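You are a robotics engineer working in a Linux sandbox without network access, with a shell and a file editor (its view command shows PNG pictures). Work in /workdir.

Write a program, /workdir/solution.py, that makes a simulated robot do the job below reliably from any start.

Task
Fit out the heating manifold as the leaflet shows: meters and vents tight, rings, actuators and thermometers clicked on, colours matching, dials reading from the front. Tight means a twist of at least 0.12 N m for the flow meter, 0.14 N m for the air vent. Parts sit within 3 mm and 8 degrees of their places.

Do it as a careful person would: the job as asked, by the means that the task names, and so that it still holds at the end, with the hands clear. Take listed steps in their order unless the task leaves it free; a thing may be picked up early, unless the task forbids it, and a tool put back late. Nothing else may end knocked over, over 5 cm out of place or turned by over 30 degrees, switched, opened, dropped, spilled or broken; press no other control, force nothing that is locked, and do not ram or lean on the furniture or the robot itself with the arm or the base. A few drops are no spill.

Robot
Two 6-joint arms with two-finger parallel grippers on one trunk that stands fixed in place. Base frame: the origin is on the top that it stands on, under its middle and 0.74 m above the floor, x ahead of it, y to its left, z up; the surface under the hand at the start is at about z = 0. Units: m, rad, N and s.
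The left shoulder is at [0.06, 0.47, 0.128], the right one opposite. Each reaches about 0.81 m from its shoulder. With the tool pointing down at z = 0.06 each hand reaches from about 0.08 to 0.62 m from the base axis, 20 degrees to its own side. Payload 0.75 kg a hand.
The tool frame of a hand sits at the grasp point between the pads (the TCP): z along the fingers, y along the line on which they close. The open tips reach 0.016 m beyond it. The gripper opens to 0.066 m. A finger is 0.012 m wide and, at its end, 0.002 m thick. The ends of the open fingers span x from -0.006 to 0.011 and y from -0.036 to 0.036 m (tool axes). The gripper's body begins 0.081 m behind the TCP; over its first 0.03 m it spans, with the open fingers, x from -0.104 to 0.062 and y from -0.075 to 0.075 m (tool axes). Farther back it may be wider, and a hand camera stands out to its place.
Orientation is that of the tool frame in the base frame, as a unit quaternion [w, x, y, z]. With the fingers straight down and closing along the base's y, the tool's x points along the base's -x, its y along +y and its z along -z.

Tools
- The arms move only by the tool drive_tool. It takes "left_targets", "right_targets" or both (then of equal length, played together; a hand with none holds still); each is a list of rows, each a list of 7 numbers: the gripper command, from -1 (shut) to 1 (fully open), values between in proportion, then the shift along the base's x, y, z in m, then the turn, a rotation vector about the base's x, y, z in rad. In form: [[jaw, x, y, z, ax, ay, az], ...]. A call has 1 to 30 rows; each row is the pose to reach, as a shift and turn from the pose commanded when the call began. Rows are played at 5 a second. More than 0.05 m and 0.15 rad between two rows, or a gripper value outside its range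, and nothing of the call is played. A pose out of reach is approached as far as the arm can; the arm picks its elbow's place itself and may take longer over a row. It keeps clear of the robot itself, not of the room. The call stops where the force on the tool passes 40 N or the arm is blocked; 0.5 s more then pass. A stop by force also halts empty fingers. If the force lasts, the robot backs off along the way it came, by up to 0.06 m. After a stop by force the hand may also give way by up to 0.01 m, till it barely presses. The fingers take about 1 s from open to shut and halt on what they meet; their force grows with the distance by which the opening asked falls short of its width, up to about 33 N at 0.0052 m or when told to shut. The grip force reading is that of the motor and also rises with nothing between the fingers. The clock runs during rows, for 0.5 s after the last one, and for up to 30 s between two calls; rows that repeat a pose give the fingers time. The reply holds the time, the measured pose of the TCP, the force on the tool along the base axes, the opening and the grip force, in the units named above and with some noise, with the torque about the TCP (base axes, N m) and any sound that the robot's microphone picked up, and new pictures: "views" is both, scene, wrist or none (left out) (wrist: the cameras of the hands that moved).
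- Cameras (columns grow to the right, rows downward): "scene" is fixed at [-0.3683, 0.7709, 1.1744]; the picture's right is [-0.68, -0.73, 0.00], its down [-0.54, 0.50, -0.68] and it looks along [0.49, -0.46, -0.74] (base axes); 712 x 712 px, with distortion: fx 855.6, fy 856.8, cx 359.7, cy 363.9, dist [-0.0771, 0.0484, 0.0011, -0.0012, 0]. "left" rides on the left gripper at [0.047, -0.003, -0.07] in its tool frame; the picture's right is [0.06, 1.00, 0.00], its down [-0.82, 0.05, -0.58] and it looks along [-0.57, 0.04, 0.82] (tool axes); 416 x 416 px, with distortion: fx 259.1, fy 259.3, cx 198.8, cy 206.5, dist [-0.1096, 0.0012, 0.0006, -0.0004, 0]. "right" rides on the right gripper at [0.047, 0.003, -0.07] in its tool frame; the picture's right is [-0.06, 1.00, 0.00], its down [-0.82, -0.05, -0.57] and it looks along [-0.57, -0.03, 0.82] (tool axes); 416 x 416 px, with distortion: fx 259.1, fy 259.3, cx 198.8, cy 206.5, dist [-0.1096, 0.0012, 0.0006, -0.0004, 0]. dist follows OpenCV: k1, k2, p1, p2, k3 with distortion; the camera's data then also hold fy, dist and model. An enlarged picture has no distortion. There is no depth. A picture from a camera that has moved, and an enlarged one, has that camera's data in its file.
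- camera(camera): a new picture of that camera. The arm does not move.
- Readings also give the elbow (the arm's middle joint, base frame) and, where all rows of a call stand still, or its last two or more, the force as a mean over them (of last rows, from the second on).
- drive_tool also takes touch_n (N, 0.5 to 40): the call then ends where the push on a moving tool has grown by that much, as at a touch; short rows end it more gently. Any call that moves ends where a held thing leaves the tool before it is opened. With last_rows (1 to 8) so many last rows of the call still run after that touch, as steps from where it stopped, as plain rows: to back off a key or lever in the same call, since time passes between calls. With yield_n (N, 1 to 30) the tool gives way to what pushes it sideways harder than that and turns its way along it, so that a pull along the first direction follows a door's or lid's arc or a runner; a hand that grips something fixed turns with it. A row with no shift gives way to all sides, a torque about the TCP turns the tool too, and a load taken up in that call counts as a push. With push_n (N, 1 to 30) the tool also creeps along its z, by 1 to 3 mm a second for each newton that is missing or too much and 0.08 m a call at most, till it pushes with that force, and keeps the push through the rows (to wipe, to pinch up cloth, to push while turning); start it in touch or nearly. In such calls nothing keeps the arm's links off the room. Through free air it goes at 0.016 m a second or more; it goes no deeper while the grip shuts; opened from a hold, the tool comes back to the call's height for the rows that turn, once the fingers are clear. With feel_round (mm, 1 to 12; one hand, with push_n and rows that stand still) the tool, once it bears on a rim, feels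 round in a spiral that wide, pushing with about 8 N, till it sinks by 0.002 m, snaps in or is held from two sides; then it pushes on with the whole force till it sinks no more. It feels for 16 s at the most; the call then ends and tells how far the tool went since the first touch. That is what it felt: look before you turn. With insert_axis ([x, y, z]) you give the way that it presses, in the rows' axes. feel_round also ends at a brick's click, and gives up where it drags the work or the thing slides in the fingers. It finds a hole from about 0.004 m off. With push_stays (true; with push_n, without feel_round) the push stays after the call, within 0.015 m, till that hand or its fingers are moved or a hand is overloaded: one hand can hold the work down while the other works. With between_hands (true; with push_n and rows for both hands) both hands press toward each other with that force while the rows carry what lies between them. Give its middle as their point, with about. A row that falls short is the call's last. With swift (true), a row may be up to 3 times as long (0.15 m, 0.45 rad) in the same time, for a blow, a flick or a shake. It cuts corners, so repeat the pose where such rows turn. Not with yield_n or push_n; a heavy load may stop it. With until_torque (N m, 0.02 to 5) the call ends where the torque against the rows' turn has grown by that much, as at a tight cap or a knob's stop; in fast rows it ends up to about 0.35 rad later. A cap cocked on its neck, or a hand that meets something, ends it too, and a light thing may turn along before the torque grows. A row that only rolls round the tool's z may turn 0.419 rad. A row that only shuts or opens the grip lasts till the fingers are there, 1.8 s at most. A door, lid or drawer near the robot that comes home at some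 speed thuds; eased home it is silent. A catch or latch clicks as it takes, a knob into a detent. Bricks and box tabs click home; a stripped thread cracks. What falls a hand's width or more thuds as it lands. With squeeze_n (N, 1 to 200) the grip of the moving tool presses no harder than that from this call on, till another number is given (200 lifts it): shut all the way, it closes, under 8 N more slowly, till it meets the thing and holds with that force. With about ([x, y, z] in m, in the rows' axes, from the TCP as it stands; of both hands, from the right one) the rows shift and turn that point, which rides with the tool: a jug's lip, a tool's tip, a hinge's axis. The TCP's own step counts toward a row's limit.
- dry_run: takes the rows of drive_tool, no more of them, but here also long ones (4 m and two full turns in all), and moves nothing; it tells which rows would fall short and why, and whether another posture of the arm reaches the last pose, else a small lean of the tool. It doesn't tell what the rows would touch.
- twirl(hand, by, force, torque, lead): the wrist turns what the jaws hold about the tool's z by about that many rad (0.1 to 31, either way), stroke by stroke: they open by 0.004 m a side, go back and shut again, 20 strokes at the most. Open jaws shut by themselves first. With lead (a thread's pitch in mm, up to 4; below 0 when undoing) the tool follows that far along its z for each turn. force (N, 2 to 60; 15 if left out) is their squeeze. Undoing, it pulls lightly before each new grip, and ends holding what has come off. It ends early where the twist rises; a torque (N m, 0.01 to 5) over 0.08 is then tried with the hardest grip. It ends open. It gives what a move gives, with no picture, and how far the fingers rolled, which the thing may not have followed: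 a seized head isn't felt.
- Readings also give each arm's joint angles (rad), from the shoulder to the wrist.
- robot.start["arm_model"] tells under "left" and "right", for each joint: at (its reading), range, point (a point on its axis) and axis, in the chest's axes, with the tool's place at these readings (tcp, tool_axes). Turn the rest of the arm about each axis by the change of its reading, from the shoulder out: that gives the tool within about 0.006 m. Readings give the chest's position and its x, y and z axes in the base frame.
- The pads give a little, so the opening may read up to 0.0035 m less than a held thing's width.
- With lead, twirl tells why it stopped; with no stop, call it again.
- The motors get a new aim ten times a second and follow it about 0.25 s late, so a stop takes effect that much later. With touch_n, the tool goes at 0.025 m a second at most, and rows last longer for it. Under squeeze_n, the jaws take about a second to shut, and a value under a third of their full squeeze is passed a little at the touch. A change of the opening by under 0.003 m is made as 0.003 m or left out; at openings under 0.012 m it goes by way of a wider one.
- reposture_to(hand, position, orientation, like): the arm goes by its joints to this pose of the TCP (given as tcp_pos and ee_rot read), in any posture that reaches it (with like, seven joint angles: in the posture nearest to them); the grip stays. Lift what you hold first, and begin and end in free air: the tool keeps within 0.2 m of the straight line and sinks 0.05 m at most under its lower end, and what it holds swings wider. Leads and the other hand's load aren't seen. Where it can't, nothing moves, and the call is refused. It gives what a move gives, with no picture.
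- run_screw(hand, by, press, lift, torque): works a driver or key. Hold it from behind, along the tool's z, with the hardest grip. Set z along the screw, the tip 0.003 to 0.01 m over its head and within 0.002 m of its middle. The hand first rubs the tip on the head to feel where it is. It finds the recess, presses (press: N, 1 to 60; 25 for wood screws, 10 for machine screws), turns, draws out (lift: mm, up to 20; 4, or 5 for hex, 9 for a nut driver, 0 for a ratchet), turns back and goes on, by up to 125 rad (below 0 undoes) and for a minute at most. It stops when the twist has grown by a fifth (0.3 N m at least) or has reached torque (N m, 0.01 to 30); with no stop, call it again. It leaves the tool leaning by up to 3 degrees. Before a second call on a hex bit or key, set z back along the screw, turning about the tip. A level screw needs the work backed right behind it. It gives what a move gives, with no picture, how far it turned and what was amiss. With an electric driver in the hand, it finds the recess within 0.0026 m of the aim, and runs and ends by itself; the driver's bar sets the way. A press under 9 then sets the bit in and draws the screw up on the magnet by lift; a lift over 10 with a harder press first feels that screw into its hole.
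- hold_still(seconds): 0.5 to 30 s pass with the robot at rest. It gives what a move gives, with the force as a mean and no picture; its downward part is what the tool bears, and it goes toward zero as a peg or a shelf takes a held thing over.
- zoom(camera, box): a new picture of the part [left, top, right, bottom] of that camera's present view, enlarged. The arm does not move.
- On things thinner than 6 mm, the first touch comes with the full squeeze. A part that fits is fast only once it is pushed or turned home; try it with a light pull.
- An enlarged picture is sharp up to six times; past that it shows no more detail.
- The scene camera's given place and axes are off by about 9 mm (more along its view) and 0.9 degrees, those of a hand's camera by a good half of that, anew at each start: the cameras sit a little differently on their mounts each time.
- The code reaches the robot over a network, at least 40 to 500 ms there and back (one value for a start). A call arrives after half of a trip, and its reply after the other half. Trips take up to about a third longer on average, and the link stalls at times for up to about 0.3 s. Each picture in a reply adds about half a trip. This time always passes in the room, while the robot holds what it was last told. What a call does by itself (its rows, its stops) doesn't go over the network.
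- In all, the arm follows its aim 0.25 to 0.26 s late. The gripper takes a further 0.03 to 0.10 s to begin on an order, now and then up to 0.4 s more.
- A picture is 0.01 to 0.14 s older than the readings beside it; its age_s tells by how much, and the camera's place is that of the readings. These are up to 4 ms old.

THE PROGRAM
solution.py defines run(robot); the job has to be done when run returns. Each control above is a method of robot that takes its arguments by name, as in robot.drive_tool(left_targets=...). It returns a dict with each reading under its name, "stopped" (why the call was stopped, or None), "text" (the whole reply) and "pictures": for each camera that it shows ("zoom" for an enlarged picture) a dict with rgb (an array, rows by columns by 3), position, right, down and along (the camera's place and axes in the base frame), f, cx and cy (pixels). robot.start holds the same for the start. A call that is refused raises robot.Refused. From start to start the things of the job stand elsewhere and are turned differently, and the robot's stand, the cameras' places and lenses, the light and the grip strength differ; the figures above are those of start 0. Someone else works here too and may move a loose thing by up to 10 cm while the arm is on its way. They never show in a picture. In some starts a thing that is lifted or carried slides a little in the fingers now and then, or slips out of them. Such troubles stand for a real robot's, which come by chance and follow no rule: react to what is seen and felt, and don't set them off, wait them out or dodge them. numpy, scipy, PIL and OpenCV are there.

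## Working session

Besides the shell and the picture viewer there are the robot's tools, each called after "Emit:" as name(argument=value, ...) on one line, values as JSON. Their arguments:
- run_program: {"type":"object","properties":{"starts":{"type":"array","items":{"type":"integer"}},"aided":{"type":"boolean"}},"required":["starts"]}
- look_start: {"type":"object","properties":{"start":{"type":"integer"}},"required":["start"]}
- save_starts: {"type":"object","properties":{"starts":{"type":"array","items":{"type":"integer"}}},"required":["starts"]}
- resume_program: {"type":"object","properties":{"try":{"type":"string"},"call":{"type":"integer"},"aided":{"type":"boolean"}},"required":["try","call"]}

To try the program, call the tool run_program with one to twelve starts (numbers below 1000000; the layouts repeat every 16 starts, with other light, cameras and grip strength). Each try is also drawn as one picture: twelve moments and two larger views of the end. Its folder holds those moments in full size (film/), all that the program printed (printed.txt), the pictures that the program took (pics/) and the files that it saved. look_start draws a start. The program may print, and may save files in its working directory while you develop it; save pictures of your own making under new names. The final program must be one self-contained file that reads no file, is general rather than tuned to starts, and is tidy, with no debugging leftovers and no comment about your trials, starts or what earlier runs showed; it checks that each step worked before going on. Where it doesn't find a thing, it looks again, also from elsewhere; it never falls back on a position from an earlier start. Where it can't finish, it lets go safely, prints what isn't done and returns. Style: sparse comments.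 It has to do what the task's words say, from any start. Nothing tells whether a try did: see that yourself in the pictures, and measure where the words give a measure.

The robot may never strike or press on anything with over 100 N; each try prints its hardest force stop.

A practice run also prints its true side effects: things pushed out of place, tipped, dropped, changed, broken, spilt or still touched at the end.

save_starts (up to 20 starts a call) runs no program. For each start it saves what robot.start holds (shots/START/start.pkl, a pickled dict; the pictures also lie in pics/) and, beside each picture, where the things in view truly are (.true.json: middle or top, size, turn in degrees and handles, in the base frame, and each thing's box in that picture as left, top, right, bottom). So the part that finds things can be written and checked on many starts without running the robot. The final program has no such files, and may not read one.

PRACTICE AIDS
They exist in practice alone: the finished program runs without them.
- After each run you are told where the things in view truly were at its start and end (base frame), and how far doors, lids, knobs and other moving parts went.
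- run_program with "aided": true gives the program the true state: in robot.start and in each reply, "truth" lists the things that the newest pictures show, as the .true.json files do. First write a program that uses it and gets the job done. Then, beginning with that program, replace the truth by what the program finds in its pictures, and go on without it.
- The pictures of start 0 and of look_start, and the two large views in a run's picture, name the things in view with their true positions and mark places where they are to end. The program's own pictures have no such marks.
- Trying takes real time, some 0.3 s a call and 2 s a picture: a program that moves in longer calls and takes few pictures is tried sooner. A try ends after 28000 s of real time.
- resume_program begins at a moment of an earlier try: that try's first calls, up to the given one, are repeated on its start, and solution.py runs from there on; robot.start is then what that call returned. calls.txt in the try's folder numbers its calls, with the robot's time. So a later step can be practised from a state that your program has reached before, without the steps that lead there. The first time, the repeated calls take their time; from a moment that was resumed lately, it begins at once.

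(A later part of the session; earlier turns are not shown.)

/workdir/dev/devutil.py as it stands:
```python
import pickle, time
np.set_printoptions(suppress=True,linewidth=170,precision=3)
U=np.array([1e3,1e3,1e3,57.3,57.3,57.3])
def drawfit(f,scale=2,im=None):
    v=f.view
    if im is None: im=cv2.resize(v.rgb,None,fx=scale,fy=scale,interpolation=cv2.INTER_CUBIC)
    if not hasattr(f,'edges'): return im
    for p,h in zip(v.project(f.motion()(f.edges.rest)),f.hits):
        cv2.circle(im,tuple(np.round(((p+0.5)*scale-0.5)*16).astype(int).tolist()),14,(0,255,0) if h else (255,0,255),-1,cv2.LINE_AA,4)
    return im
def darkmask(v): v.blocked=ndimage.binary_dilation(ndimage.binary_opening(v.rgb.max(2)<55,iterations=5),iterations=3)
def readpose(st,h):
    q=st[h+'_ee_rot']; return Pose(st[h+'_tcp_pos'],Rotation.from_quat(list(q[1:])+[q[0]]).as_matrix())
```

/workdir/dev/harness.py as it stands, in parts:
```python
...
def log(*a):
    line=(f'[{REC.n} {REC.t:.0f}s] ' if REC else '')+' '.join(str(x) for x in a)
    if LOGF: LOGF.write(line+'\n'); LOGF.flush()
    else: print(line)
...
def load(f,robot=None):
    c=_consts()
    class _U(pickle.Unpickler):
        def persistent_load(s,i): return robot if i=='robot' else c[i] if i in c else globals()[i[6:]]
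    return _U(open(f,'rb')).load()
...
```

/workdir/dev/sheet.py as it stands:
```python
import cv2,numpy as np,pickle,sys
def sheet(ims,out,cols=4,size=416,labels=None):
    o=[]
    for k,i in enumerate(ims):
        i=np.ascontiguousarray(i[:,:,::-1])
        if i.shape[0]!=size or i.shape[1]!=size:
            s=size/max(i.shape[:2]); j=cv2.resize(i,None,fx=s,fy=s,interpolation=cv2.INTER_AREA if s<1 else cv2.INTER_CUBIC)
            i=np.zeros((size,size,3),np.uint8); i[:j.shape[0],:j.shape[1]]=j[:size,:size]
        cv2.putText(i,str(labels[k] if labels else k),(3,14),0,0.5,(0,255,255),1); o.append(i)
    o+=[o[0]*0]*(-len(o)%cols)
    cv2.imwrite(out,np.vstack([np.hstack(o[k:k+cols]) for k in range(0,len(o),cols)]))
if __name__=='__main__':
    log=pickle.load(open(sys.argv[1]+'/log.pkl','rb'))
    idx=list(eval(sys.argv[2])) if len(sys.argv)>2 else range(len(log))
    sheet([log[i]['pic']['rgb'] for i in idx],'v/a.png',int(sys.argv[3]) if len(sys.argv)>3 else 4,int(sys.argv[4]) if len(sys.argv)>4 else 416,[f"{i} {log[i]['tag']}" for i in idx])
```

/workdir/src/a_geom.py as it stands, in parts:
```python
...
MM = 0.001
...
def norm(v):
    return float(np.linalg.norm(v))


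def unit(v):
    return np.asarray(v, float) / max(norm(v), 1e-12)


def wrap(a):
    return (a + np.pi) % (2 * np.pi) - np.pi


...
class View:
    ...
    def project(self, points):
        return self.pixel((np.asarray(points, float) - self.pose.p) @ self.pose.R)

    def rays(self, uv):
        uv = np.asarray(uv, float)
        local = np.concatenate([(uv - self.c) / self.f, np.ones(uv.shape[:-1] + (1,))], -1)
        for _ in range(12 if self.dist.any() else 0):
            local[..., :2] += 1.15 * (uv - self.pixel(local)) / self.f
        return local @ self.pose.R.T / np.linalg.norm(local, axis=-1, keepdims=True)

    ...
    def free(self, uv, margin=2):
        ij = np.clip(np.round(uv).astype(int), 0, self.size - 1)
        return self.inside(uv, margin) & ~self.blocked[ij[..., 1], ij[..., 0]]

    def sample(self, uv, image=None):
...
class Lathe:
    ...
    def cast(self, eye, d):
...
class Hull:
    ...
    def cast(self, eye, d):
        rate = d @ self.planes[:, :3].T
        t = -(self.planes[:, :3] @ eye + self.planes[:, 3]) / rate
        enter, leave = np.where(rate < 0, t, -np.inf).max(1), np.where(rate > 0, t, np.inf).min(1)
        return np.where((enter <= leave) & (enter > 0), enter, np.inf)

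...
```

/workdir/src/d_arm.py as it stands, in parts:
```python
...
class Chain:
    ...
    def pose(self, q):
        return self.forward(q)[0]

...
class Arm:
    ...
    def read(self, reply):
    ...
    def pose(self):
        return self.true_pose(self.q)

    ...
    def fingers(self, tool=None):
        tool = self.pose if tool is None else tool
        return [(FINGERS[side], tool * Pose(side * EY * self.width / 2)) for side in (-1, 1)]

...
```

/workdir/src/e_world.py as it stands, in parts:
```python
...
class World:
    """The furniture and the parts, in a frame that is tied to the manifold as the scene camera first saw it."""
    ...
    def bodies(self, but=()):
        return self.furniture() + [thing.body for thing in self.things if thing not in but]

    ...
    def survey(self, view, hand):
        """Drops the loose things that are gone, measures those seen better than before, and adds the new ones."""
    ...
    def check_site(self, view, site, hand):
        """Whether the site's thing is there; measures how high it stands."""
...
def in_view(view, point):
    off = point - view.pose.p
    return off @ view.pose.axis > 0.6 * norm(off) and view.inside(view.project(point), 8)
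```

```bash
cd /workdir; cat dev/harness.py; cat exp/all.py; cat build.py; cat dev/common.py; cat dev/h1.py dev/h2.py dev/show.py; ls runs | tail -20; ls runs/025_start3 | head -30
```

```text
import os, sys, io, traceback, functools
class Rec:
    """Records every call; keeps pictures as png."""
    def __init__(s,robot,n0=0):
        s._r=robot; s.start=robot.start; s.Refused=robot.Refused; s.n=n0; s.calls=[]; s.t=robot.start.get('t',0); s.truth=robot.start.get('truth'); s.npic=0
    def __getattr__(s,name):
        if name.startswith('_'): raise AttributeError(name)
        def call(**kw):
            s.n+=1
            try: r=getattr(s._r,name)(**kw)
            except s.Refused as e:
                s.calls.append((s.n,name,kw,('refused',str(e)))); log('REFUSED',name,e); raise
            s.t=r.get('t',s.t)
            if r.get('truth'): s.truth=r['truth']
            s.calls.append((s.n,name,kw,{k:v for k,v in r.items() if k not in('pictures','arm_model')})); s.last=r
            for p in (r.get('pictures') or {}).values(): p['call']=s.n; s.npic+=1
            if r.get('stopped'): log('STOPPED:',r['stopped'])
            if r.get('heard'): log('HEARD',r['heard'])
            return r
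        return call
REC=None; SUMMARY=[]; T0=time.time(); LOGF=None
def log(*a):
    line=(f'[{REC.n} {REC.t:.0f}s] ' if REC else '')+' '.join(str(x) for x in a)
    if LOGF: LOGF.write(line+'\n'); LOGF.flush()
    else: print(line)
def pack(r):
    r=dict(r)
    if r.get('pictures'):
        r['pictures']={k:{**p,'rgb':cv2.imencode('.png',np.asarray(p['rgb']),[cv2.IMWRITE_PNG_COMPRESSION,1])[1]} for k,p in r['pictures'].items()}
    return r
def unpack(r):
    r=dict(r)
    if r.get('pictures'): r['pictures']={k:{**p,'rgb':cv2.imdecode(p['rgb'],1)} for k,p in r['pictures'].items()}
    return r
def _consts():
    c={'kind:'+k.name:k for k in KINDS}
    c.update({n:globals()[n] for n in ('TRAY','EASEL','TRUNK','ARM_BASE')}); c.update({f'finger{s}':f for s,f in FINGERS.items()}); return c
class _P(pickle.Pickler):
    def __init__(s,h): super().__init__(h); s.ids={id(v):k for k,v in _consts().items()}
    def persistent_id(s,o):
        if isinstance(o,Rec) or type(o).__name__=='Replay': return 'robot'
        if isinstance(o,type) and globals().get(o.__name__) is o: return 'class:'+o.__name__
        return s.ids.get(id(o))
def dump(o,f):
    with open(f,'wb') as h: _P(h).dump(o)
def load(f,robot=None):
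    c=_consts()
    class _U(pickle.Unpickler):
        def persistent_load(s,i): return robot if i=='robot' else c[i] if i in c else globals()[i[6:]]
    return _U(open(f,'rb')).load()
def _vget(s):
    d={k:v for k,v in s.__dict__.items() if k not in('image','tones','rgb','blocked')}
    d['png']=cv2.imencode('.png',s.rgb,[cv2.IMWRITE_PNG_COMPRESSION,3])[1]; return d
def _vset(s,d):
    s.__dict__.update(d)
    if 'png' in d:
        s.rgb=cv2.imdecode(s.__dict__.pop('png'),1); s.image=s.rgb.astype(np.float32); s.blocked=np.zeros(s.rgb.shape[:2],bool)
        s.tones=balanced(s.image)
View.__getstate__=_vget; View.__setstate__=_vset
_vinit=View.__init__
def _v2(s,p): _vinit(s,p); s.call=p.get('call',0)
View.__init__=_v2
def P6(d): return np.round(d*U,1)
def mm(p): return np.round(np.asarray(p)*1000,1)
def wrapm(cls,name,before=None,after=None):
    f=getattr(cls,name) if isinstance(cls,type) else cls[name]
    @functools.wraps(f)
    def g(*a,**k):
        if before: before(*a,**k)
        t=time.process_time(); r=f(*a,**k); CPU[name]=CPU.get(name,0)+time.process_time()-t
        if after: after(r,*a,**k)
        return r
    setattr(cls,name,g) if isinstance(cls,type) else cls.__setitem__(name,g)
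CPU={}
def tdesc(t): return f'{t.kind.name}@{mm(t.pose.p)} tilt {np.degrees(np.arccos(np.clip(t.pose.axis[2],-1,1))):.0f}'
def hdesc(a,p): return f'{a.name[0].upper()} {mm(p.p)} yaw {np.degrees(p.yaw-np.pi)%360:.0f} tilt {np.degrees(np.arccos(np.clip(-p.axis[2],-1,1))):.0f} q {a.joints_for(p)[0].round(2)}'
def tru(thing,arm=None):
    T=REC.truth; T=T.get('things') if isinstance(T,dict) else T
    arm=arm or JOB[0].active
    if not T or arm is None: return ''
    key=thing.kind.name.split()[-1]; c=[(arm.base()(t['centre'])-thing.middle,t) for t in T if key in t['name'] and 'centre' in t]
    if not c: return ''
    d,t=min(c,key=lambda x:norm(x[0]))
    return f"TRUE{mm(d)} tilt {t.get('tilt')} z {t['centre'][2]}" if norm(d)<0.3 else ''
JOB=[None]; COUNT=[]
def instrument():
    os.makedirs('v',exist_ok=True)
    def ck(job,site,*a):
        dump(job,f'ck_{REC.n}.pkl'); log('=====',site.name,f'real {time.time()-T0:.0f}')
    wrapm(Job,'fit',ck,lambda r,job,site: (log('done' if site.done else 'NOT DONE',site.name),site.done or SUMMARY.append('NOT DONE '+site.name)))
    def step(job,f,*a):
        if f.__name__ in('fetch','deliver','fasten'): dump(job,f'ck_{REC.n}.pkl'); log('--',f.__name__)
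    wrapm(Job,'attempt',step)
    wrapm(Job,'recover',lambda job,arm: (log('MISHAP','w',mm(arm.width),hdesc(arm,arm.pose)),COUNT.append(1)))
    LAST=[None]; mi=Mishap.__init__
    def m2(s,*a): mi(s,*a); LAST[0]=a
    Mishap.__init__=m2
    wrapm(Job,'choose',None,lambda r,*a: log('choose',tdesc(r[0]),hdesc(r[1],r[2])))
    wrapm(Job,'search',lambda job,kinds: log('search',[(k.name,job.world.missing(k)) for k in kinds if job.world.missing(k)]),
          lambda r,job,kinds: log('searched, missing',[(k.name,job.world.missing(k)) for k in kinds if job.world.missing(k)]))
    S={}
    def s0(w,view,hand):
        S['t']=list(w.things); dump((w,view,hand),f'v/{view.call}.pkl')
    def s1(r,w,view,hand):
        for t in S['t']:
            if t not in w.things: log('   lost',tdesc(t),'view',view.call)
        for t in w.things:
            if t not in S['t']: log('   found',tdesc(t),'view',view.call,f'range {t.range:.2f}')
    wrapm(World,'survey',s0,s1); wrapm(World,'guesses'); wrapm(globals(),'route'); wrapm(globals(),'lookout'); wrapm(Arm,'way')
    wrapm(World,'find_furniture',None,lambda r,w,v: (log('furniture',r,[(mm(p.p)[:2],round(p.yaw,2)) for _,p in w.furniture()]),dump(v,'v/scene.pkl')))
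    wrapm(World,'read_dial',None,lambda r,*a: log('   dial',r if r is None else round(np.degrees(r),1)))
    wrapm(World,'check_site',lambda w,view,site,hand: dump((w,view,hand,w.sites.index(site)),f'v/{view.call}s.pkl'),lambda r,w,v,site,hand: log('   site',r,site.thing and mm(site.thing.pose.p[2]),FITS[-1],tru(site.thing)))
    def sg0(a,view,*x,**k): S['cam']=a.camera_model(view.q)[0]
    def sg1(r,a,view,*x,**k):
        if not r or len(a.sightings)<9 or norm(view.pose.p-S['cam'].p)>0.001: log('   sight',r,FITS[-1],'cam change',P6(view.pose.minus(S['cam'])),'local',mm(a.local))
    wrapm(Arm,'sight',sg0,sg1)
    FITS=[]
    wrapm(Fit,'refine',None,lambda r,f,*a,**k: FITS.append(f'{f.count}/{f.share:.2f}') or FITS.__delitem__(slice(0,-5)))
    def h0(job,a,view): S['hold']=a.hold; dump((job.world,view,a),f'v/{view.call}h.pkl')
    wrapm(Job,'check_hold',h0,lambda r,job,a,view: log('   hold',FITS[-2:],'change',P6(a.hold.minus(S['hold'])),'slant',round(np.degrees(slant(a.hold)),1),'w',mm(a.width),tru(a.held,a)))
    def st0(a,*x,**k): S['n']=REC.n
    wrapm(Arm,'settle',st0,lambda r,a,goal,tol,*x: log('   settle',mm(r),'of',mm(tol),'in',REC.n-S['n']))
    def b1(r,a,goal,force=0,**k):
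        log('   bear',force,'miss',mm(a.pose.p-goal.p),'F',a.force,('origin z %.1f'%((a.pose*a.hold).p[2]*1000)) if a.held else '')
    wrapm(Arm,'bear',None,b1)
    TW=[]
    wrapm(Arm,'roll',None,lambda r,a,by: TW.append(('%d' if by>.2 else '(%d)')%round(r*100)) if by>0 else None)
    def g1(r,a,o):
        if o==0: log('   shut',mm(a.width))
        elif TW: log('   twists',*TW,'z',mm(a.pose.p[2])); TW.clear()
    wrapm(Arm,'grip',None,g1)
    wrapm(Job,'set_down',lambda job,a,goal: log('   set down',mm(goal.p),hdesc(a,goal*a.hold.inv())))
    wrapm(Job,'insert',lambda job,a,site,goal: log('   insert',mm(goal.p),hdesc(a,goal*a.hold.inv())))
def devrun(robot,main,ck=None):
    global REC,LOGF
    REC=Rec(robot,int(ck.split('_')[-1][:-4]) if ck else 0); LOGF=open('log.txt','w'); instrument()
    globals()['print']=lambda *a,**k: log('PRINT',*a) if not k else __import__('builtins').print(*a,**k)
    try:
        JOB[0]=load(ck,REC) if ck else Job(REC); main(JOB[0])
    except Exception: traceback.print_exc(file=sys.stdout); traceback.print_exc(file=LOGF)
    finally:
        pickle.dump((pack(robot.start),REC.calls),open('calls.pkl','wb'))
        log('cpu',{k:round(v) for k,v in CPU.items()})
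        print(f'calls {REC.n} pics {REC.npic} sim {REC.t:.0f}s real {time.time()-T0:.0f}s cpu {time.process_time():.0f}s mishaps {len(COUNT)}',*SUMMARY,file=sys.stdout)
def run(robot): devrun(robot,Job.run)
#!/usr/bin/env python
"""build.py [exp/foo.py] : dev build;  build.py --final : plain concatenation"""
import sys,glob
src=''.join(open(f).read() for f in sorted(glob.glob('/workdir/src/[a-z]_*.py')))
if '--final' not in sys.argv:
    src+='\n\n'+open('/workdir/dev/sheet.py').read().split("if __name__")[0]+open('/workdir/dev/devutil.py').read()+'\n'+open('/workdir/dev/harness.py').read()
    for f in sys.argv[1:]: src+='\n\n'+open(f).read()
compile(src,'solution.py','exec')
open('/workdir/solution.py','w').write(src); print(len(src.splitlines()),'lines')
import sys,pickle,json,glob,time; sys.path.insert(0,'/workdir/dev')
for _f in sorted(glob.glob('/workdir/src/[a-y]_*.py')): exec(compile(open(_f).read(),_f,'exec'))
from sheet import sheet
exec(open('/workdir/dev/devutil.py').read())
def loadpic(base):
    p=json.load(open(base+'.json')); p['rgb']=cv2.imread(base+'.png')[:,:,::-1].copy(); return p
exec(open('/workdir/dev/harness.py').read())
def loadcalls(run):
    st,calls=pickle.load(open(f'/workdir/runs/{run}/calls.pkl','rb')); return unpack(st),calls
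exec(open('/workdir/dev/common.py').read())
ims=[]; names=[]
for spec in sys.argv[1:]:
    run,n=spec.split(':')
    w,view,arm=load(f'/workdir/runs/{run}/v/{n}h.pkl')
    thing,tool=arm.held,arm.pose
    thing.pose=tool*arm.hold
    bodies,pivot=[thing.body]+w.bodies([thing])+arm.fingers(),tool(EZ*0.01)
    snug=Fit(view,bodies,[0],pivot,freedom([0.0015,0.0015,0.0002],0,thing.pose.R),2.5).refine()
    slid=Fit(view,bodies,[0],pivot,freedom([0.004,0.001,0.004],[0.02,0.12,0],tool.R),2.5); slid.search((7,4),800).refine()
    for nm,f in (('snug',snug),('slid',slid)):
        s=3
        im=cv2.resize(view.rgb,None,fx=s,fy=s,interpolation=cv2.INTER_CUBIC)
        uv=view.project(f.motion()(f.edges.rest))
        for p,h in zip(uv,f.hits): cv2.circle(im,tuple(np.round(((p+0.5)*s-0.5)*16).astype(int).tolist()),20,(0,255,0) if h else (255,0,0),-1,cv2.LINE_AA,4)
        c=(uv.mean(0)*s).astype(int); x0=np.clip(c[0]-350,0,416*s-700); y0=np.clip(c[1]-350,0,416*s-700)
        ims.append(im[y0:y0+700,x0:x0+700]); names.append(f'{n} {nm} {f.count}/{f.share:.2f}')
sheet(ims,'/workdir/v/a.png',2,700,names)
exec(open('/workdir/dev/common.py').read())
D=[load(f) for f in sorted(glob.glob('/workdir/runs/021_*/v/*h.pkl'))]
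D=[d for d in D if d[2].held.kind is METER]
def meter(g=6.8,b=12.3,t=23.8,lo=10,top=64):
    return [Lathe("bronze", [(0, 0), (7.5, 0), (7.5, lo)]),Lathe("black", [(7.5, lo), (b, lo), (b, t), (g, t)]),Lathe("glass", [(g, t), (g, top-2), (g-2, top), (0, top)])]
def score(S):
    out=[]
    for w,view,arm in D:
        thing,tool=arm.held,arm.pose; P=tool*arm.hold
        bodies,pivot=[(S,P)]+w.bodies([thing])+arm.fingers(),tool(EZ*0.01)
        f=Fit(view,bodies,[0],pivot,freedom([0.0015,0.0015,0.0002],0,P.R),2.5).refine(); out.append(f.share)
    return np.round(out,2),round(np.mean(out),3)
for kw in [{},{'g':6.9},{'g':7.0},{'g':7.1},{'g':7.2},{'g':7,'b':12.5},{'g':7,'t':24},{'g':7,'t':24.3},{'g':7,'t':23.5},{'g':7,'lo':10.4},{'g':7,'lo':9.6},{'g':7,'b':12.5,'t':24}]:
    print(kw,*score(meter(**kw)))
"""show.py RUN call[,call...] [cols size]: views with the believed things drawn in"""
exec(open('/workdir/dev/common.py').read())
def overlay(w,v,hand,scale=1.5):
    im=cv2.resize(v.rgb,None,fx=scale,fy=scale,interpolation=cv2.INTER_CUBIC)
    B=w.bodies()+hand; n=len(w.furniture())
    if len(w.things):
        o=Outline(v,B,range(n,n+len(w.things)),3)
        for p in v.project(o.points): cv2.circle(im,tuple(np.round(((p+0.5)*scale-0.5)*16).astype(int).tolist()),10,(0,255,0),-1,cv2.LINE_AA,4)
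    return im
if __name__=='__main__':
    d=glob.glob(f'/workdir/runs/{sys.argv[1]}*')[0]; ims=[]; ns=sys.argv[2].split(',')
    for n in ns:
        w,v,hand=load(f'{d}/v/{n}.pkl')[:3]
        if isinstance(hand,Arm): hand=hand.fingers()
        if n.isdigit(): w.survey(v,hand)
        ims.append(overlay(w,v,hand))
    sheet(ims,'/workdir/v/a.png',int(sys.argv[3]) if len(sys.argv)>3 else 3,int(sys.argv[4]) if len(sys.argv)>4 else 520,ns)
016_start0
017_start0
018_start0
019_start0
020_start1
020_start11
020_start14
020_start2
020_start6
020_start9
021_start0
021_start11
022_start0
023_start0
023_start11
024_start0
025_start0
025_start11
025_start3
025_start6
calls.pkl
calls.txt
ck_1002.pkl
ck_1016.pkl
ck_1025.pkl
ck_1040.pkl
ck_1048.pkl
ck_1065.pkl
ck_1073.pkl
ck_1076.pkl
ck_1079.pkl
ck_1082.pkl
ck_1085.pkl
ck_1088.pkl
ck_1091.pkl
ck_1094.pkl
ck_1097.pkl
ck_1100.pkl
ck_1103.pkl
ck_1106.pkl
ck_177.pkl
ck_185.pkl
ck_199.pkl
ck_285.pkl
ck_293.pkl
ck_305.pkl
ck_394.pkl
ck_400.pkl
ck_413.pkl
ck_498.pkl
```

```bash
cd /workdir; for s in 0 11 3 6; do echo == $s; grep -n "dial" runs/025_start$s/log.txt; done; sed -n '/===== red thermometer/,$p' runs/025_start3/log.txt | head -90
```

```text
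== 0
46:[71 156s]    dial 0.0
89:[181 324s]    dial 0.0
600:[1247 2156s]    dial 0.0
605:[1254 2167s]    dial None
621:[1268 2188s]    dial 0.0
626:[1275 2199s]    dial None
639:[1287 2221s] cpu {'way': 15, 'refine': 13, 'find_furniture': 6, 'route': 12, 'sight': 10, 'guesses': 51, 'survey': 63, 'lookout': 15, 'attempt': 131, 'search': 57, 'choose': 6, 'read_dial': 0, 'settle': 0, 'grip': 0, 'check_hold': 2, 'bear': 1, 'check_site': 2, 'insert': 10, 'roll': 1, 'fit': 124, 'recover': 0, 'set_down': 1}
== 11
71:[148 284s]    dial 0.0
568:[1127 1525s]    dial 0.0
569:[1127 1525s]    dial 0.0
574:[1134 1534s]    dial None
589:[1146 1549s]    dial 0.0
594:[1155 1560s]    dial None
607:[1168 1580s] cpu {'way': 13, 'refine': 13, 'find_furniture': 8, 'route': 11, 'sight': 9, 'guesses': 41, 'survey': 55, 'lookout': 8, 'attempt': 84, 'bear': 1, 'recover': 0, 'search': 32, 'choose': 8, 'read_dial': 0, 'settle': 1, 'grip': 0, 'check_hold': 2, 'check_site': 2, 'insert': 10, 'roll': 1, 'fit': 80, 'set_down': 2}
== 3
46:[70 146s]    dial 0.0
88:[181 296s]    dial None
543:[1044 1516s]    dial 0.0
548:[1051 1526s]    dial None
564:[1068 1548s]    dial 0.0
569:[1076 1559s]    dial -60.0
617:[1110 1602s] cpu {'way': 11, 'refine': 11, 'find_furniture': 8, 'route': 9, 'sight': 8, 'guesses': 37, 'survey': 47, 'lookout': 1, 'attempt': 82, 'search': 9, 'choose': 7, 'read_dial': 0, 'settle': 1, 'grip': 0, 'check_hold': 2, 'bear': 1, 'check_site': 2, 'insert': 12, 'roll': 1, 'fit': 81, 'set_down': 1, 'recover': 0}
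== 6
46:[72 158s]    dial -60.0
89:[178 297s]    dial 0.0
557:[1072 1639s]    dial 0.0
562:[1079 1649s]    dial None
578:[1094 1671s]    dial 60.0
581:[1097 1675s]    dial 0.0
586:[1106 1688s]    dial None
603:[1131 1728s] cpu {'way': 10, 'refine': 12, 'find_furniture': 6, 'route': 9, 'sight': 8, 'guesses': 35, 'survey': 49, 'lookout': 2, 'attempt': 84, 'search': 9, 'choose': 9, 'read_dial': 0, 'settle': 1, 'grip': 0, 'check_hold': 2, 'bear': 1, 'check_site': 2, 'insert': 10, 'roll': 1, 'fit': 84, 'set_down': 1}
[1040 1504s] ===== red thermometer on the supply bar real 1578
[1040 1504s] -- fetch
[1040 1504s] choose red thermometer@[271.8 332.7   7.4] tilt 0 L [272.4 330.3  47.9] yaw 285 tilt 0 q [ 0.54 -0.11  2.35 -0.02  0.9  -0.8 ]
[1044 1516s]    dial 0.0
[1045 1518s]    settle 1.4 of 2.0 in 0
[1046 1519s]    settle 0.3 of 1.1 in 0
[1047 1521s]    shut 37.2
[1048 1523s] -- deliver
[1051 1526s]    dial None
[1051 1526s]    hold ['344/0.89', '364/0.94'] change [-0.3 -0.2  0.1 -0.  -0.   0. ] slant -0.0 w 37.2 
[1051 1526s]    insert [293.2 149.5  61.4] L [293.8 147.2 101.2] yaw 279 tilt 0 q [ 0.92  0.21  1.73 -0.02  1.19 -0.52]
[1055 1532s]    settle 0.6 of 0.9 in 3
[1057 1535s]    bear 3 miss [-0.7 -0.5  1.1] F [ 2.  -2.8  7.2] origin z 75.1
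[1058 1536s]    bear 12 miss [ 0.1  0.3 -4.1] F [ 2.2 -1.7  7.8] origin z 69.0
[1059 1538s]    bear 22 miss [ 0.   0.2 -2. ] F [ 4.9 -5.  20.2] origin z 65.0
[1060 1539s] HEARD snap
[1060 1539s]    bear 30 miss [-0.   0.2 -2.2] F [ 7.2 -6.  31.2] origin z 60.8
[1061 1541s]    bear 0 miss [ 0.  -0.1  0.1] F [ 0.7 -1.  -1.7] origin z 60.9
[1065 1544s]    site True 61.1 308/0.96 
[1065 1544s] -- fasten
[1065 1544s] done red thermometer on the supply bar
[1065 1544s] ===== blue thermometer on the return bar real 1618
[1065 1544s] -- fetch
[1065 1544s] choose blue thermometer@[277.4 279.9   7. ] tilt 0 L [278.7 277.8  47.5] yaw 300 tilt 0 q [ 0.69 -0.    2.23 -0.02  0.91 -0.4 ]
[1068 1548s]    dial 0.0
[1070 1552s]    settle 0.2 of 2.0 in 1
[1071 1553s]    settle 0.5 of 1.1 in 0
[1072 1554s]    shut 37.5
[1073 1556s] -- deliver
[1076 1559s]    dial -60.0
[1076 1559s]    hold ['365/0.91', '381/0.94'] change [-0.3 -0.2  0.4  0.3  0.1 60. ] slant -0.2 w 37.5 
[1076 1559s] -- deliver
[1076 1559s] PRINT Trying again after: there is no room to set the blue thermometer down
[1076 1559s] MISHAP w 37.5 L [211.6 145.1 138.2] yaw 295 tilt 0 q [ 1.11  0.04  1.84 -0.02  1.26 -0.07]
[1077 1562s]    bear 0 miss [-0.2 -1.3 -0.8] F [ 2.7 -2.   0. ] origin z 97.7
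[1079 1564s] -- deliver
[1079 1564s] PRINT Trying again after: there is no room to set the blue thermometer down
[1079 1564s] MISHAP w 37.5 L [209.3 144.4 169.2] yaw 295 tilt 0 q [ 1.11  0.01  1.76 -0.02  1.36 -0.06]
[1080 1566s]    bear 0 miss [-0.   0.   0.1] F [-0.9  0.4 -0.8] origin z 129.5
[1082 1568s] -- deliver
[1082 1568s] PRINT Trying again after: there is no room to set the blue thermometer down
[1082 1568s] MISHAP w 37.5 L [209.7 144.8 171.9] yaw 295 tilt 0 q [ 1.11  0.01  1.75 -0.03  1.37 -0.06]
[1083 1569s]    bear 0 miss [-0.1 -0.   0.1] F [-0.5  1.  -1.2] origin z 132.2
[1085 1571s] -- deliver
[1085 1571s] PRINT Trying again after: there is no room to set the blue thermometer down
[1085 1571s] MISHAP w 37.5 L [208.9 145.5 175.3] yaw 295 tilt 0 q [ 1.11  0.01  1.75 -0.02  1.39 -0.06]
[1086 1572s]    bear 0 miss [0. 0. 0.] F [-0.1 -0.2 -0.8] origin z 135.6
[1088 1574s] -- deliver
[1088 1574s] PRINT Trying again after: there is no room to set the blue thermometer down
[1088 1574s] MISHAP w 37.5 L [208.6 145.9 178. ] yaw 295 tilt 0 q [ 1.11  0.    1.74 -0.02  1.4  -0.06]
[1089 1576s]    bear 0 miss [ 0.  -0.   0.1] F [-2.   2.5 -0.9] origin z 138.4
[1091 1578s] -- deliver
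[1091 1578s] PRINT Trying again after: there is no room to set the blue thermometer down
[1091 1578s] MISHAP w 37.5 L [207.2 147.3 182. ] yaw 295 tilt 1 q [ 1.11  0.01  1.72 -0.02  1.42 -0.06]
[1092 1579s]    bear 0 miss [ 0.  -0.1 -0. ] F [-0.3 -0.2  0.6] origin z 142.2
[1094 1581s] -- deliver
[1094 1581s] PRINT Trying again after: there is no room to set the blue thermometer down
[1094 1581s] MISHAP w 37.5 L [207.8 147.2 185.3] yaw 295 tilt 1 q [ 1.11  0.    1.72 -0.02  1.43 -0.06]
[1095 1582s]    bear 0 miss [ 0.  -0.  -0.1] F [-0.2  0.   0.4] origin z 145.4
[1097 1584s] -- deliver
[1097 1584s] PRINT Trying again after: there is no room to set the blue thermometer down
[1097 1584s] MISHAP w 37.5 L [207.4 148.1 189.1] yaw 295 tilt 1 q [ 1.11  0.    1.7  -0.02  1.45 -0.06]
[1098 1586s]    bear 0 miss [0. 0. 0.] F [ 0.3 -0.7  0.1] origin z 149.3
[1100 1588s] -- deliver
[1100 1588s] PRINT Trying again after: there is no room to set the blue thermometer down
[1100 1588s] MISHAP w 37.5 L [207.3 149.3 191.8] yaw 295 tilt 1 q [ 1.11  0.    1.7  -0.03  1.46 -0.06]
[1101 1589s]    bear 0 miss [0. 0. 0.] F [ 0.7 -0.2 -0.4] origin z 152.0
[1103 1591s] -- deliver
[1103 1591s] PRINT Trying again after: there is no room to set the blue thermometer down
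[1103 1591s] MISHAP w 37.5 L [207.1 149.7 193.9] yaw 295 tilt 1 q [ 1.11 -0.    1.69 -0.03  1.47 -0.06]
[1104 1592s]    bear 0 miss [ 0.  -0.1  0. ] F [-1.1  2.6 -0.7] origin z 154.1
[1106 1594s] -- deliver
[1106 1594s] PRINT Trying again after: there is no room to set the blue thermometer down
[1106 1594s] MISHAP w 37.5 L [207.1 150.7 196.8] yaw 295 tilt 2 q [ 1.11 -0.    1.69 -0.03  1.48 -0.06]
[1107 1596s]    bear 0 miss [0. 0. 0.] F [ 0.3 -0.2 -0.7] origin z 157.0
[1109 1598s] NOT DONE blue thermometer on the return bar
[1110 1602s] PRINT Not done: blue thermometer on the return bar
[1110 1602s] cpu {'way': 11, 'refine': 11, 'find_furniture': 8, 'route': 9, 'sight': 8, 'guesses': 37, 'survey': 47, 'lookout': 1, 'attempt': 82, 'search': 9, 'choose': 7, 'read_dial': 0, 'settle': 1, 'grip': 0, 'check_hold': 2, 'bear': 1, 'check_site': 2, 'insert': 12, 'roll': 1, 'fit': 81, 'set_down': 1, 'recover': 0}
```

```bash
cd /workdir; export OMP_NUM_THREADS=1 OPENBLAS_NUM_THREADS=1; cat > dev/d1.py <<'EOF'
exec(open('/workdir/dev/common.py').read())
def rect(view,pose,n=160):
    g=np.linspace(20,-20,n)
    X,Y=np.meshgrid(g,g,indexing='ij')
    P=pose(np.stack([X,Y,33.8+0*X],-1)*MM)
    return np.clip(view.sample(view.project(P)),0,255).astype(np.uint8)
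ims=[];names=[]
for run in ('025_start0','025_start11','025_start3','025_start6'):
    L=open(f'runs/{run}/log.txt').read().splitlines()
    for l in L:
        if '   dial' in l:
            n=int(l[1:].split()[0])
            import os
            for c in (n,n-1):
                f=f'runs/{run}/v/{c}h.pkl'
                if os.path.exists(f):
                    w,view,arm=load(f); ims.append(rect(view,arm.pose*arm.hold)); names.append(f'{run[9:]}:{c}h {l.split()[-1]}'); break
                f=f'runs/{run}/v/{c}.pkl'
                if os.path.exists(f):
                    w,view,hand=load(f); w.survey(view,hand)
                    for t in w.present:
                        if t.kind.dial: ims.append(rect(view,t.pose)); names.append(f'{run[9:]}:{c} {l.split()[-1]} r{t.range:.2f}')
                    break
sheet(ims,'/workdir/v/a.png',6,220,names)
EOF
python dev/d1.py
```

```text
(no output)
```

View /workdir/v/a.png

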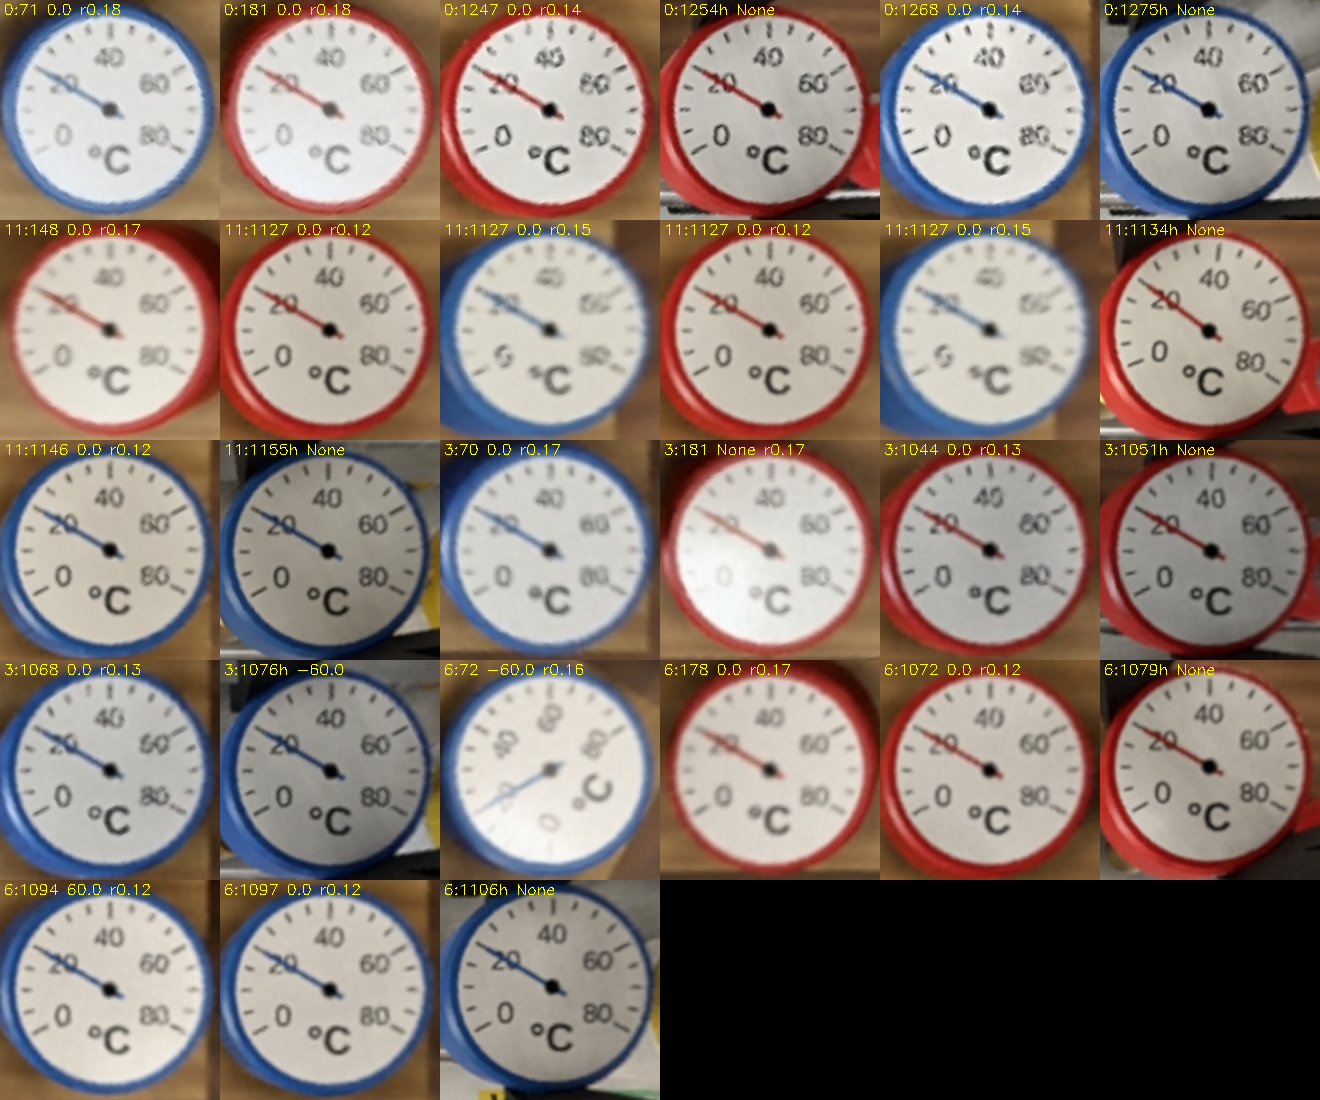

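```bash
cd /workdir; export OMP_NUM_THREADS=1 OPENBLAS_NUM_THREADS=1; cat > dev/d2.py <<'EOF'
exec(open('/workdir/dev/common.py').read())
import os
def dial_print(needle=1):
    """The print on a dial at ten pixels to the mm, with the top of its scale up."""
    face = np.zeros((360, 360), np.uint8)

    def at(radius, degrees):
        return np.round(180 + 10 * radius * np.array([np.sin(np.radians(degrees)), -np.cos(np.radians(degrees))])).astype(int)

    for degrees in range(-120, 121, 15):
        cv2.line(face, at(14.3 if degrees % 60 else 13.2, degrees), at(16.3, degrees), 255, 4)
    for text, degrees, scale in [(str(40 + d // 3), d, 1.4) for d in range(-120, 121, 60)] + [("'C", 180, 2.2)]:
        width, height = cv2.getTextSize(text, cv2.FONT_HERSHEY_SIMPLEX, scale, 1)[0]
        cv2.putText(face, text, at(9.5, degrees) + (-width // 2, height // 2), cv2.FONT_HERSHEY_SIMPLEX, scale, 255, int(3 * scale))
    if needle: cv2.line(face, at(0, 0), at(15, -60), 255, 7)
    return cv2.GaussianBlur(face.astype(np.float32), (0, 0), 4)
FACE=dial_print()
def dial2(view,pose,others,FACE=FACE):
    angles, radii = np.meshgrid(np.radians(np.arange(360)), np.arange(4, 16, 0.5))
    x, y = radii * np.cos(angles), radii * np.sin(angles)
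    points = pose(np.stack([x, y, 33.8 + 0 * x], -1) * MM)
    uv = view.project(points)
    clear = view.free(uv) & (cast(others, view.pose.p, view.rays(uv).reshape(-1, 3))[0].reshape(x.shape) > np.linalg.norm(points - view.pose.p, axis=-1))
    ink = -np.log(view.sample(uv).min(-1) + 10)
    def spectrum(a, clear):
        mean = ndimage.gaussian_filter1d(a * clear, 25, mode="wrap") / (ndimage.gaussian_filter1d(1.0 * clear, 25, mode="wrap") + 1e-6)
        return np.fft.rfft(unit((a - mean) * clear * np.sqrt(radii)))
    print_ = ndimage.map_coordinates(FACE, [180 - 10 * x, 180 - 10 * y], order=1)
    match = np.fft.irfft(spectrum(ink, clear) * spectrum(print_, clear | True).conj()).sum(0)
    best = match.argmax()
    rival = match[np.abs(wrap(angles[0] - angles[0, best])) > 0.25].max()
    return round(np.degrees(wrap(angles[0,best]))), round(match[best],2), round(rival,2), round(clear.mean(),2)
if __name__=='__main__':
  cv2.imwrite('v/a.png',FACE); F0=dial_print(0)
  for run in ('025_start0','025_start11','025_start3','025_start6'):
    for f in sorted(glob.glob(f'runs/{run}/v/*.pkl'),key=lambda f:int(re.sub(r'\D','',f.split('/')[-1]) or 0)):
        nm=f.split('/')[-1][:-4]
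        if nm=='scene': continue
        c=int(re.sub(r'\D','',nm))
        if 190<c<1030: continue
        if nm.endswith('h'):
            w,view,arm=load(f)
            if arm.held.kind.dial: print(run,nm,dial2(view,arm.pose*arm.hold,arm.fingers()),dial2(view,arm.pose*arm.hold,arm.fingers(),F0))
        elif nm.endswith('s'):
            w,view,hand,k=load(f); t=w.sites[k].thing
            if t.kind.dial:
                w.check_site(view,w.sites[k],hand); print(run,nm,dial2(view,t.pose,w.bodies([t])+hand),dial2(view,t.pose,w.bodies([t])+hand,F0))
        else:
            w,view,hand=load(f)
            if not any(t.kind.dial and t.loose and in_view(view,t.middle) and norm(t.middle-view.pose.p)<.3 for t in w.things) and c>190: continue
            World.read_dial=lambda *a: None
            w.survey(view,hand)
            for t in w.present:
                if t.kind.dial: print(run,nm,f'r{t.range:.2f}',dial2(view,t.pose,w.bodies([t])+hand),dial2(view,t.pose,w.bodies([t])+hand,F0))
EOF
python dev/d2.py
```

```text
025_start0 49 r0.28 (1, np.float64(0.76), np.float64(0.54), np.float64(1.0)) (1, np.float64(0.71), np.float64(0.56), np.float64(1.0))
025_start0 49 r0.30 (1, np.float64(0.71), np.float64(0.52), np.float64(1.0)) (0, np.float64(0.63), np.float64(0.54), np.float64(1.0))
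025_start0 71 r0.18 (0, np.float64(0.87), np.float64(0.48), np.float64(1.0)) (0, np.float64(0.8), np.float64(0.5), np.float64(1.0))
025_start0 181 r0.18 (0, np.float64(0.88), np.float64(0.47), np.float64(1.0)) (0, np.float64(0.78), np.float64(0.48), np.float64(1.0))
025_start0 1247 r0.14 (0, np.float64(0.8), np.float64(0.41), np.float64(1.0)) (0, np.float64(0.72), np.float64(0.42), np.float64(1.0))
025_start0 1254h (0, np.float64(0.77), np.float64(0.4), np.float64(1.0)) (0, np.float64(0.69), np.float64(0.41), np.float64(1.0))
025_start0 1265s (0, np.float64(0.66), np.float64(0.4), np.float64(1.0)) (0, np.float64(0.61), np.float64(0.41), np.float64(1.0))
025_start0 1268 r0.14 (0, np.float64(0.78), np.float64(0.44), np.float64(1.0)) (0, np.float64(0.72), np.float64(0.44), np.float64(1.0))
025_start0 1275h (1, np.float64(0.77), np.float64(0.41), np.float64(1.0)) (1, np.float64(0.7), np.float64(0.42), np.float64(1.0))
025_start0 1286s (0, np.float64(0.7), np.float64(0.41), np.float64(1.0)) (0, np.float64(0.63), np.float64(0.43), np.float64(1.0))
025_start11 30 r0.39 (1, np.float64(0.76), np.float64(0.58), np.float64(1.0)) (0, np.float64(0.72), np.float64(0.58), np.float64(1.0))
025_start11 62 r0.38 (0, np.float64(0.49), np.float64(0.46), np.float64(1.0)) (-59, np.float64(0.46), np.float64(0.44), np.float64(1.0))
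025_start11 99 r0.24 (1, np.float64(0.83), np.float64(0.54), np.float64(1.0)) (1, np.float64(0.78), np.float64(0.54), np.float64(1.0))
025_start11 99 r0.24 (0, np.float64(0.8), np.float64(0.52), np.float64(0.99)) (0, np.float64(0.71), np.float64(0.53), np.float64(0.99))
025_start11 148 r0.17 (0, np.float64(0.89), np.float64(0.49), np.float64(1.0)) (0, np.float64(0.78), np.float64(0.5), np.float64(1.0))
025_start11 1127 r0.12 (1, np.float64(0.84), np.float64(0.45), np.float64(1.0)) (1, np.float64(0.76), np.float64(0.45), np.float64(1.0))
025_start11 1127 r0.15 (1, np.float64(0.84), np.float64(0.51), np.float64(1.0)) (1, np.float64(0.78), np.float64(0.51), np.float64(1.0))
025_start11 1134h (-6, np.float64(0.78), np.float64(0.4), np.float64(1.0)) (-6, np.float64(0.71), np.float64(0.4), np.float64(1.0))
025_start11 1143s (-8, np.float64(0.56), np.float64(0.41), np.float64(1.0)) (-7, np.float64(0.49), np.float64(0.41), np.float64(1.0))
025_start11 1146 r0.12 (1, np.float64(0.81), np.float64(0.45), np.float64(1.0)) (1, np.float64(0.77), np.float64(0.46), np.float64(1.0))
025_start11 1155h (1, np.float64(0.75), np.float64(0.39), np.float64(1.0)) (1, np.float64(0.7), np.float64(0.42), np.float64(1.0))
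025_start11 1167s (0, np.float64(0.65), np.float64(0.43), np.float64(1.0)) (0, np.float64(0.61), np.float64(0.43), np.float64(1.0))
025_start3 27 r0.38 (0, np.float64(0.79), np.float64(0.59), np.float64(1.0)) (1, np.float64(0.72), np.float64(0.59), np.float64(1.0))
025_start3 56 r0.25 (0, np.float64(0.8), np.float64(0.56), np.float64(1.0)) (0, np.float64(0.73), np.float64(0.57), np.float64(1.0))
025_start3 56 r0.27 (0, np.float64(0.68), np.float64(0.55), np.float64(1.0)) (0, np.float64(0.65), np.float64(0.57), np.float64(1.0))
025_start3 70 r0.17 (1, np.float64(0.86), np.float64(0.49), np.float64(1.0)) (1, np.float64(0.78), np.float64(0.5), np.float64(1.0))
025_start3 181 r0.17 (0, np.float64(0.86), np.float64(0.49), np.float64(1.0)) (0, np.float64(0.78), np.float64(0.51), np.float64(1.0))
025_start3 1044 r0.13 (0, np.float64(0.85), np.float64(0.46), np.float64(1.0)) (0, np.float64(0.77), np.float64(0.46), np.float64(1.0))
025_start3 1051h (0, np.float64(0.77), np.float64(0.41), np.float64(1.0)) (0, np.float64(0.67), np.float64(0.41), np.float64(1.0))
025_start3 1065s (1, np.float64(0.85), np.float64(0.45), np.float64(1.0)) (1, np.float64(0.77), np.float64(0.46), np.float64(1.0))
025_start3 1068 r0.13 (1, np.float64(0.83), np.float64(0.47), np.float64(1.0)) (1, np.float64(0.76), np.float64(0.47), np.float64(1.0))
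025_start3 1076h (0, np.float64(0.79), np.float64(0.43), np.float64(1.0)) (0, np.float64(0.72), np.float64(0.43), np.float64(1.0))
025_start6 28 r0.37 (0, np.float64(0.75), np.float64(0.6), np.float64(1.0)) (1, np.float64(0.72), np.float64(0.6), np.float64(1.0))
025_start6 30 r0.40 (-118, np.float64(0.47), np.float64(0.46), np.float64(0.54)) (2, np.float64(0.52), np.float64(0.46), np.float64(0.54))
025_start6 55 r0.22 (0, np.float64(0.82), np.float64(0.53), np.float64(1.0)) (0, np.float64(0.76), np.float64(0.55), np.float64(1.0))
025_start6 55 r0.24 (1, np.float64(0.8), np.float64(0.52), np.float64(1.0)) (1, np.float64(0.72), np.float64(0.54), np.float64(1.0))
025_start6 72 r0.16 (0, np.float64(0.8), np.float64(0.5), np.float64(1.0)) (0, np.float64(0.8), np.float64(0.53), np.float64(1.0))
025_start6 178 r0.17 (0, np.float64(0.89), np.float64(0.51), np.float64(1.0)) (0, np.float64(0.8), np.float64(0.51), np.float64(1.0))
025_start6 1072 r0.12 (0, np.float64(0.85), np.float64(0.47), np.float64(1.0)) (0, np.float64(0.77), np.float64(0.46), np.float64(1.0))
025_start6 1079h (-1, np.float64(0.55), np.float64(0.41), np.float64(1.0)) (1, np.float64(0.48), np.float64(0.4), np.float64(1.0))
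025_start6 1091s (0, np.float64(0.81), np.float64(0.45), np.float64(1.0)) (0, np.float64(0.73), np.float64(0.45), np.float64(1.0))
025_start6 1094 r0.12 (60, np.float64(0.85), np.float64(0.46), np.float64(1.0)) (60, np.float64(0.77), np.float64(0.46), np.float64(1.0))
025_start6 1097 r0.12 (0, np.float64(0.84), np.float64(0.45), np.float64(1.0)) (0, np.float64(0.78), np.float64(0.45), np.float64(1.0))
025_start6 1106h (-2, np.float64(0.47), np.float64(0.36), np.float64(1.0)) (-2, np.float64(0.42), np.float64(0.38), np.float64(1.0))
025_start6 1118s (0, np.float64(0.71), np.float64(0.41), np.float64(1.0)) (-1, np.float64(0.68), np.float64(0.43), np.float64(1.0))
025_start6 1130s (-2, np.float64(0.64), np.float64(0.45), np.float64(1.0)) (-1, np.float64(0.59), np.float64(0.44), np.float64(1.0))[ WARN:0@0.845] global loadsave.cpp:1063 imwrite_ Unsupported depth image for selected encoder is fallbacked to CV_8U.
```

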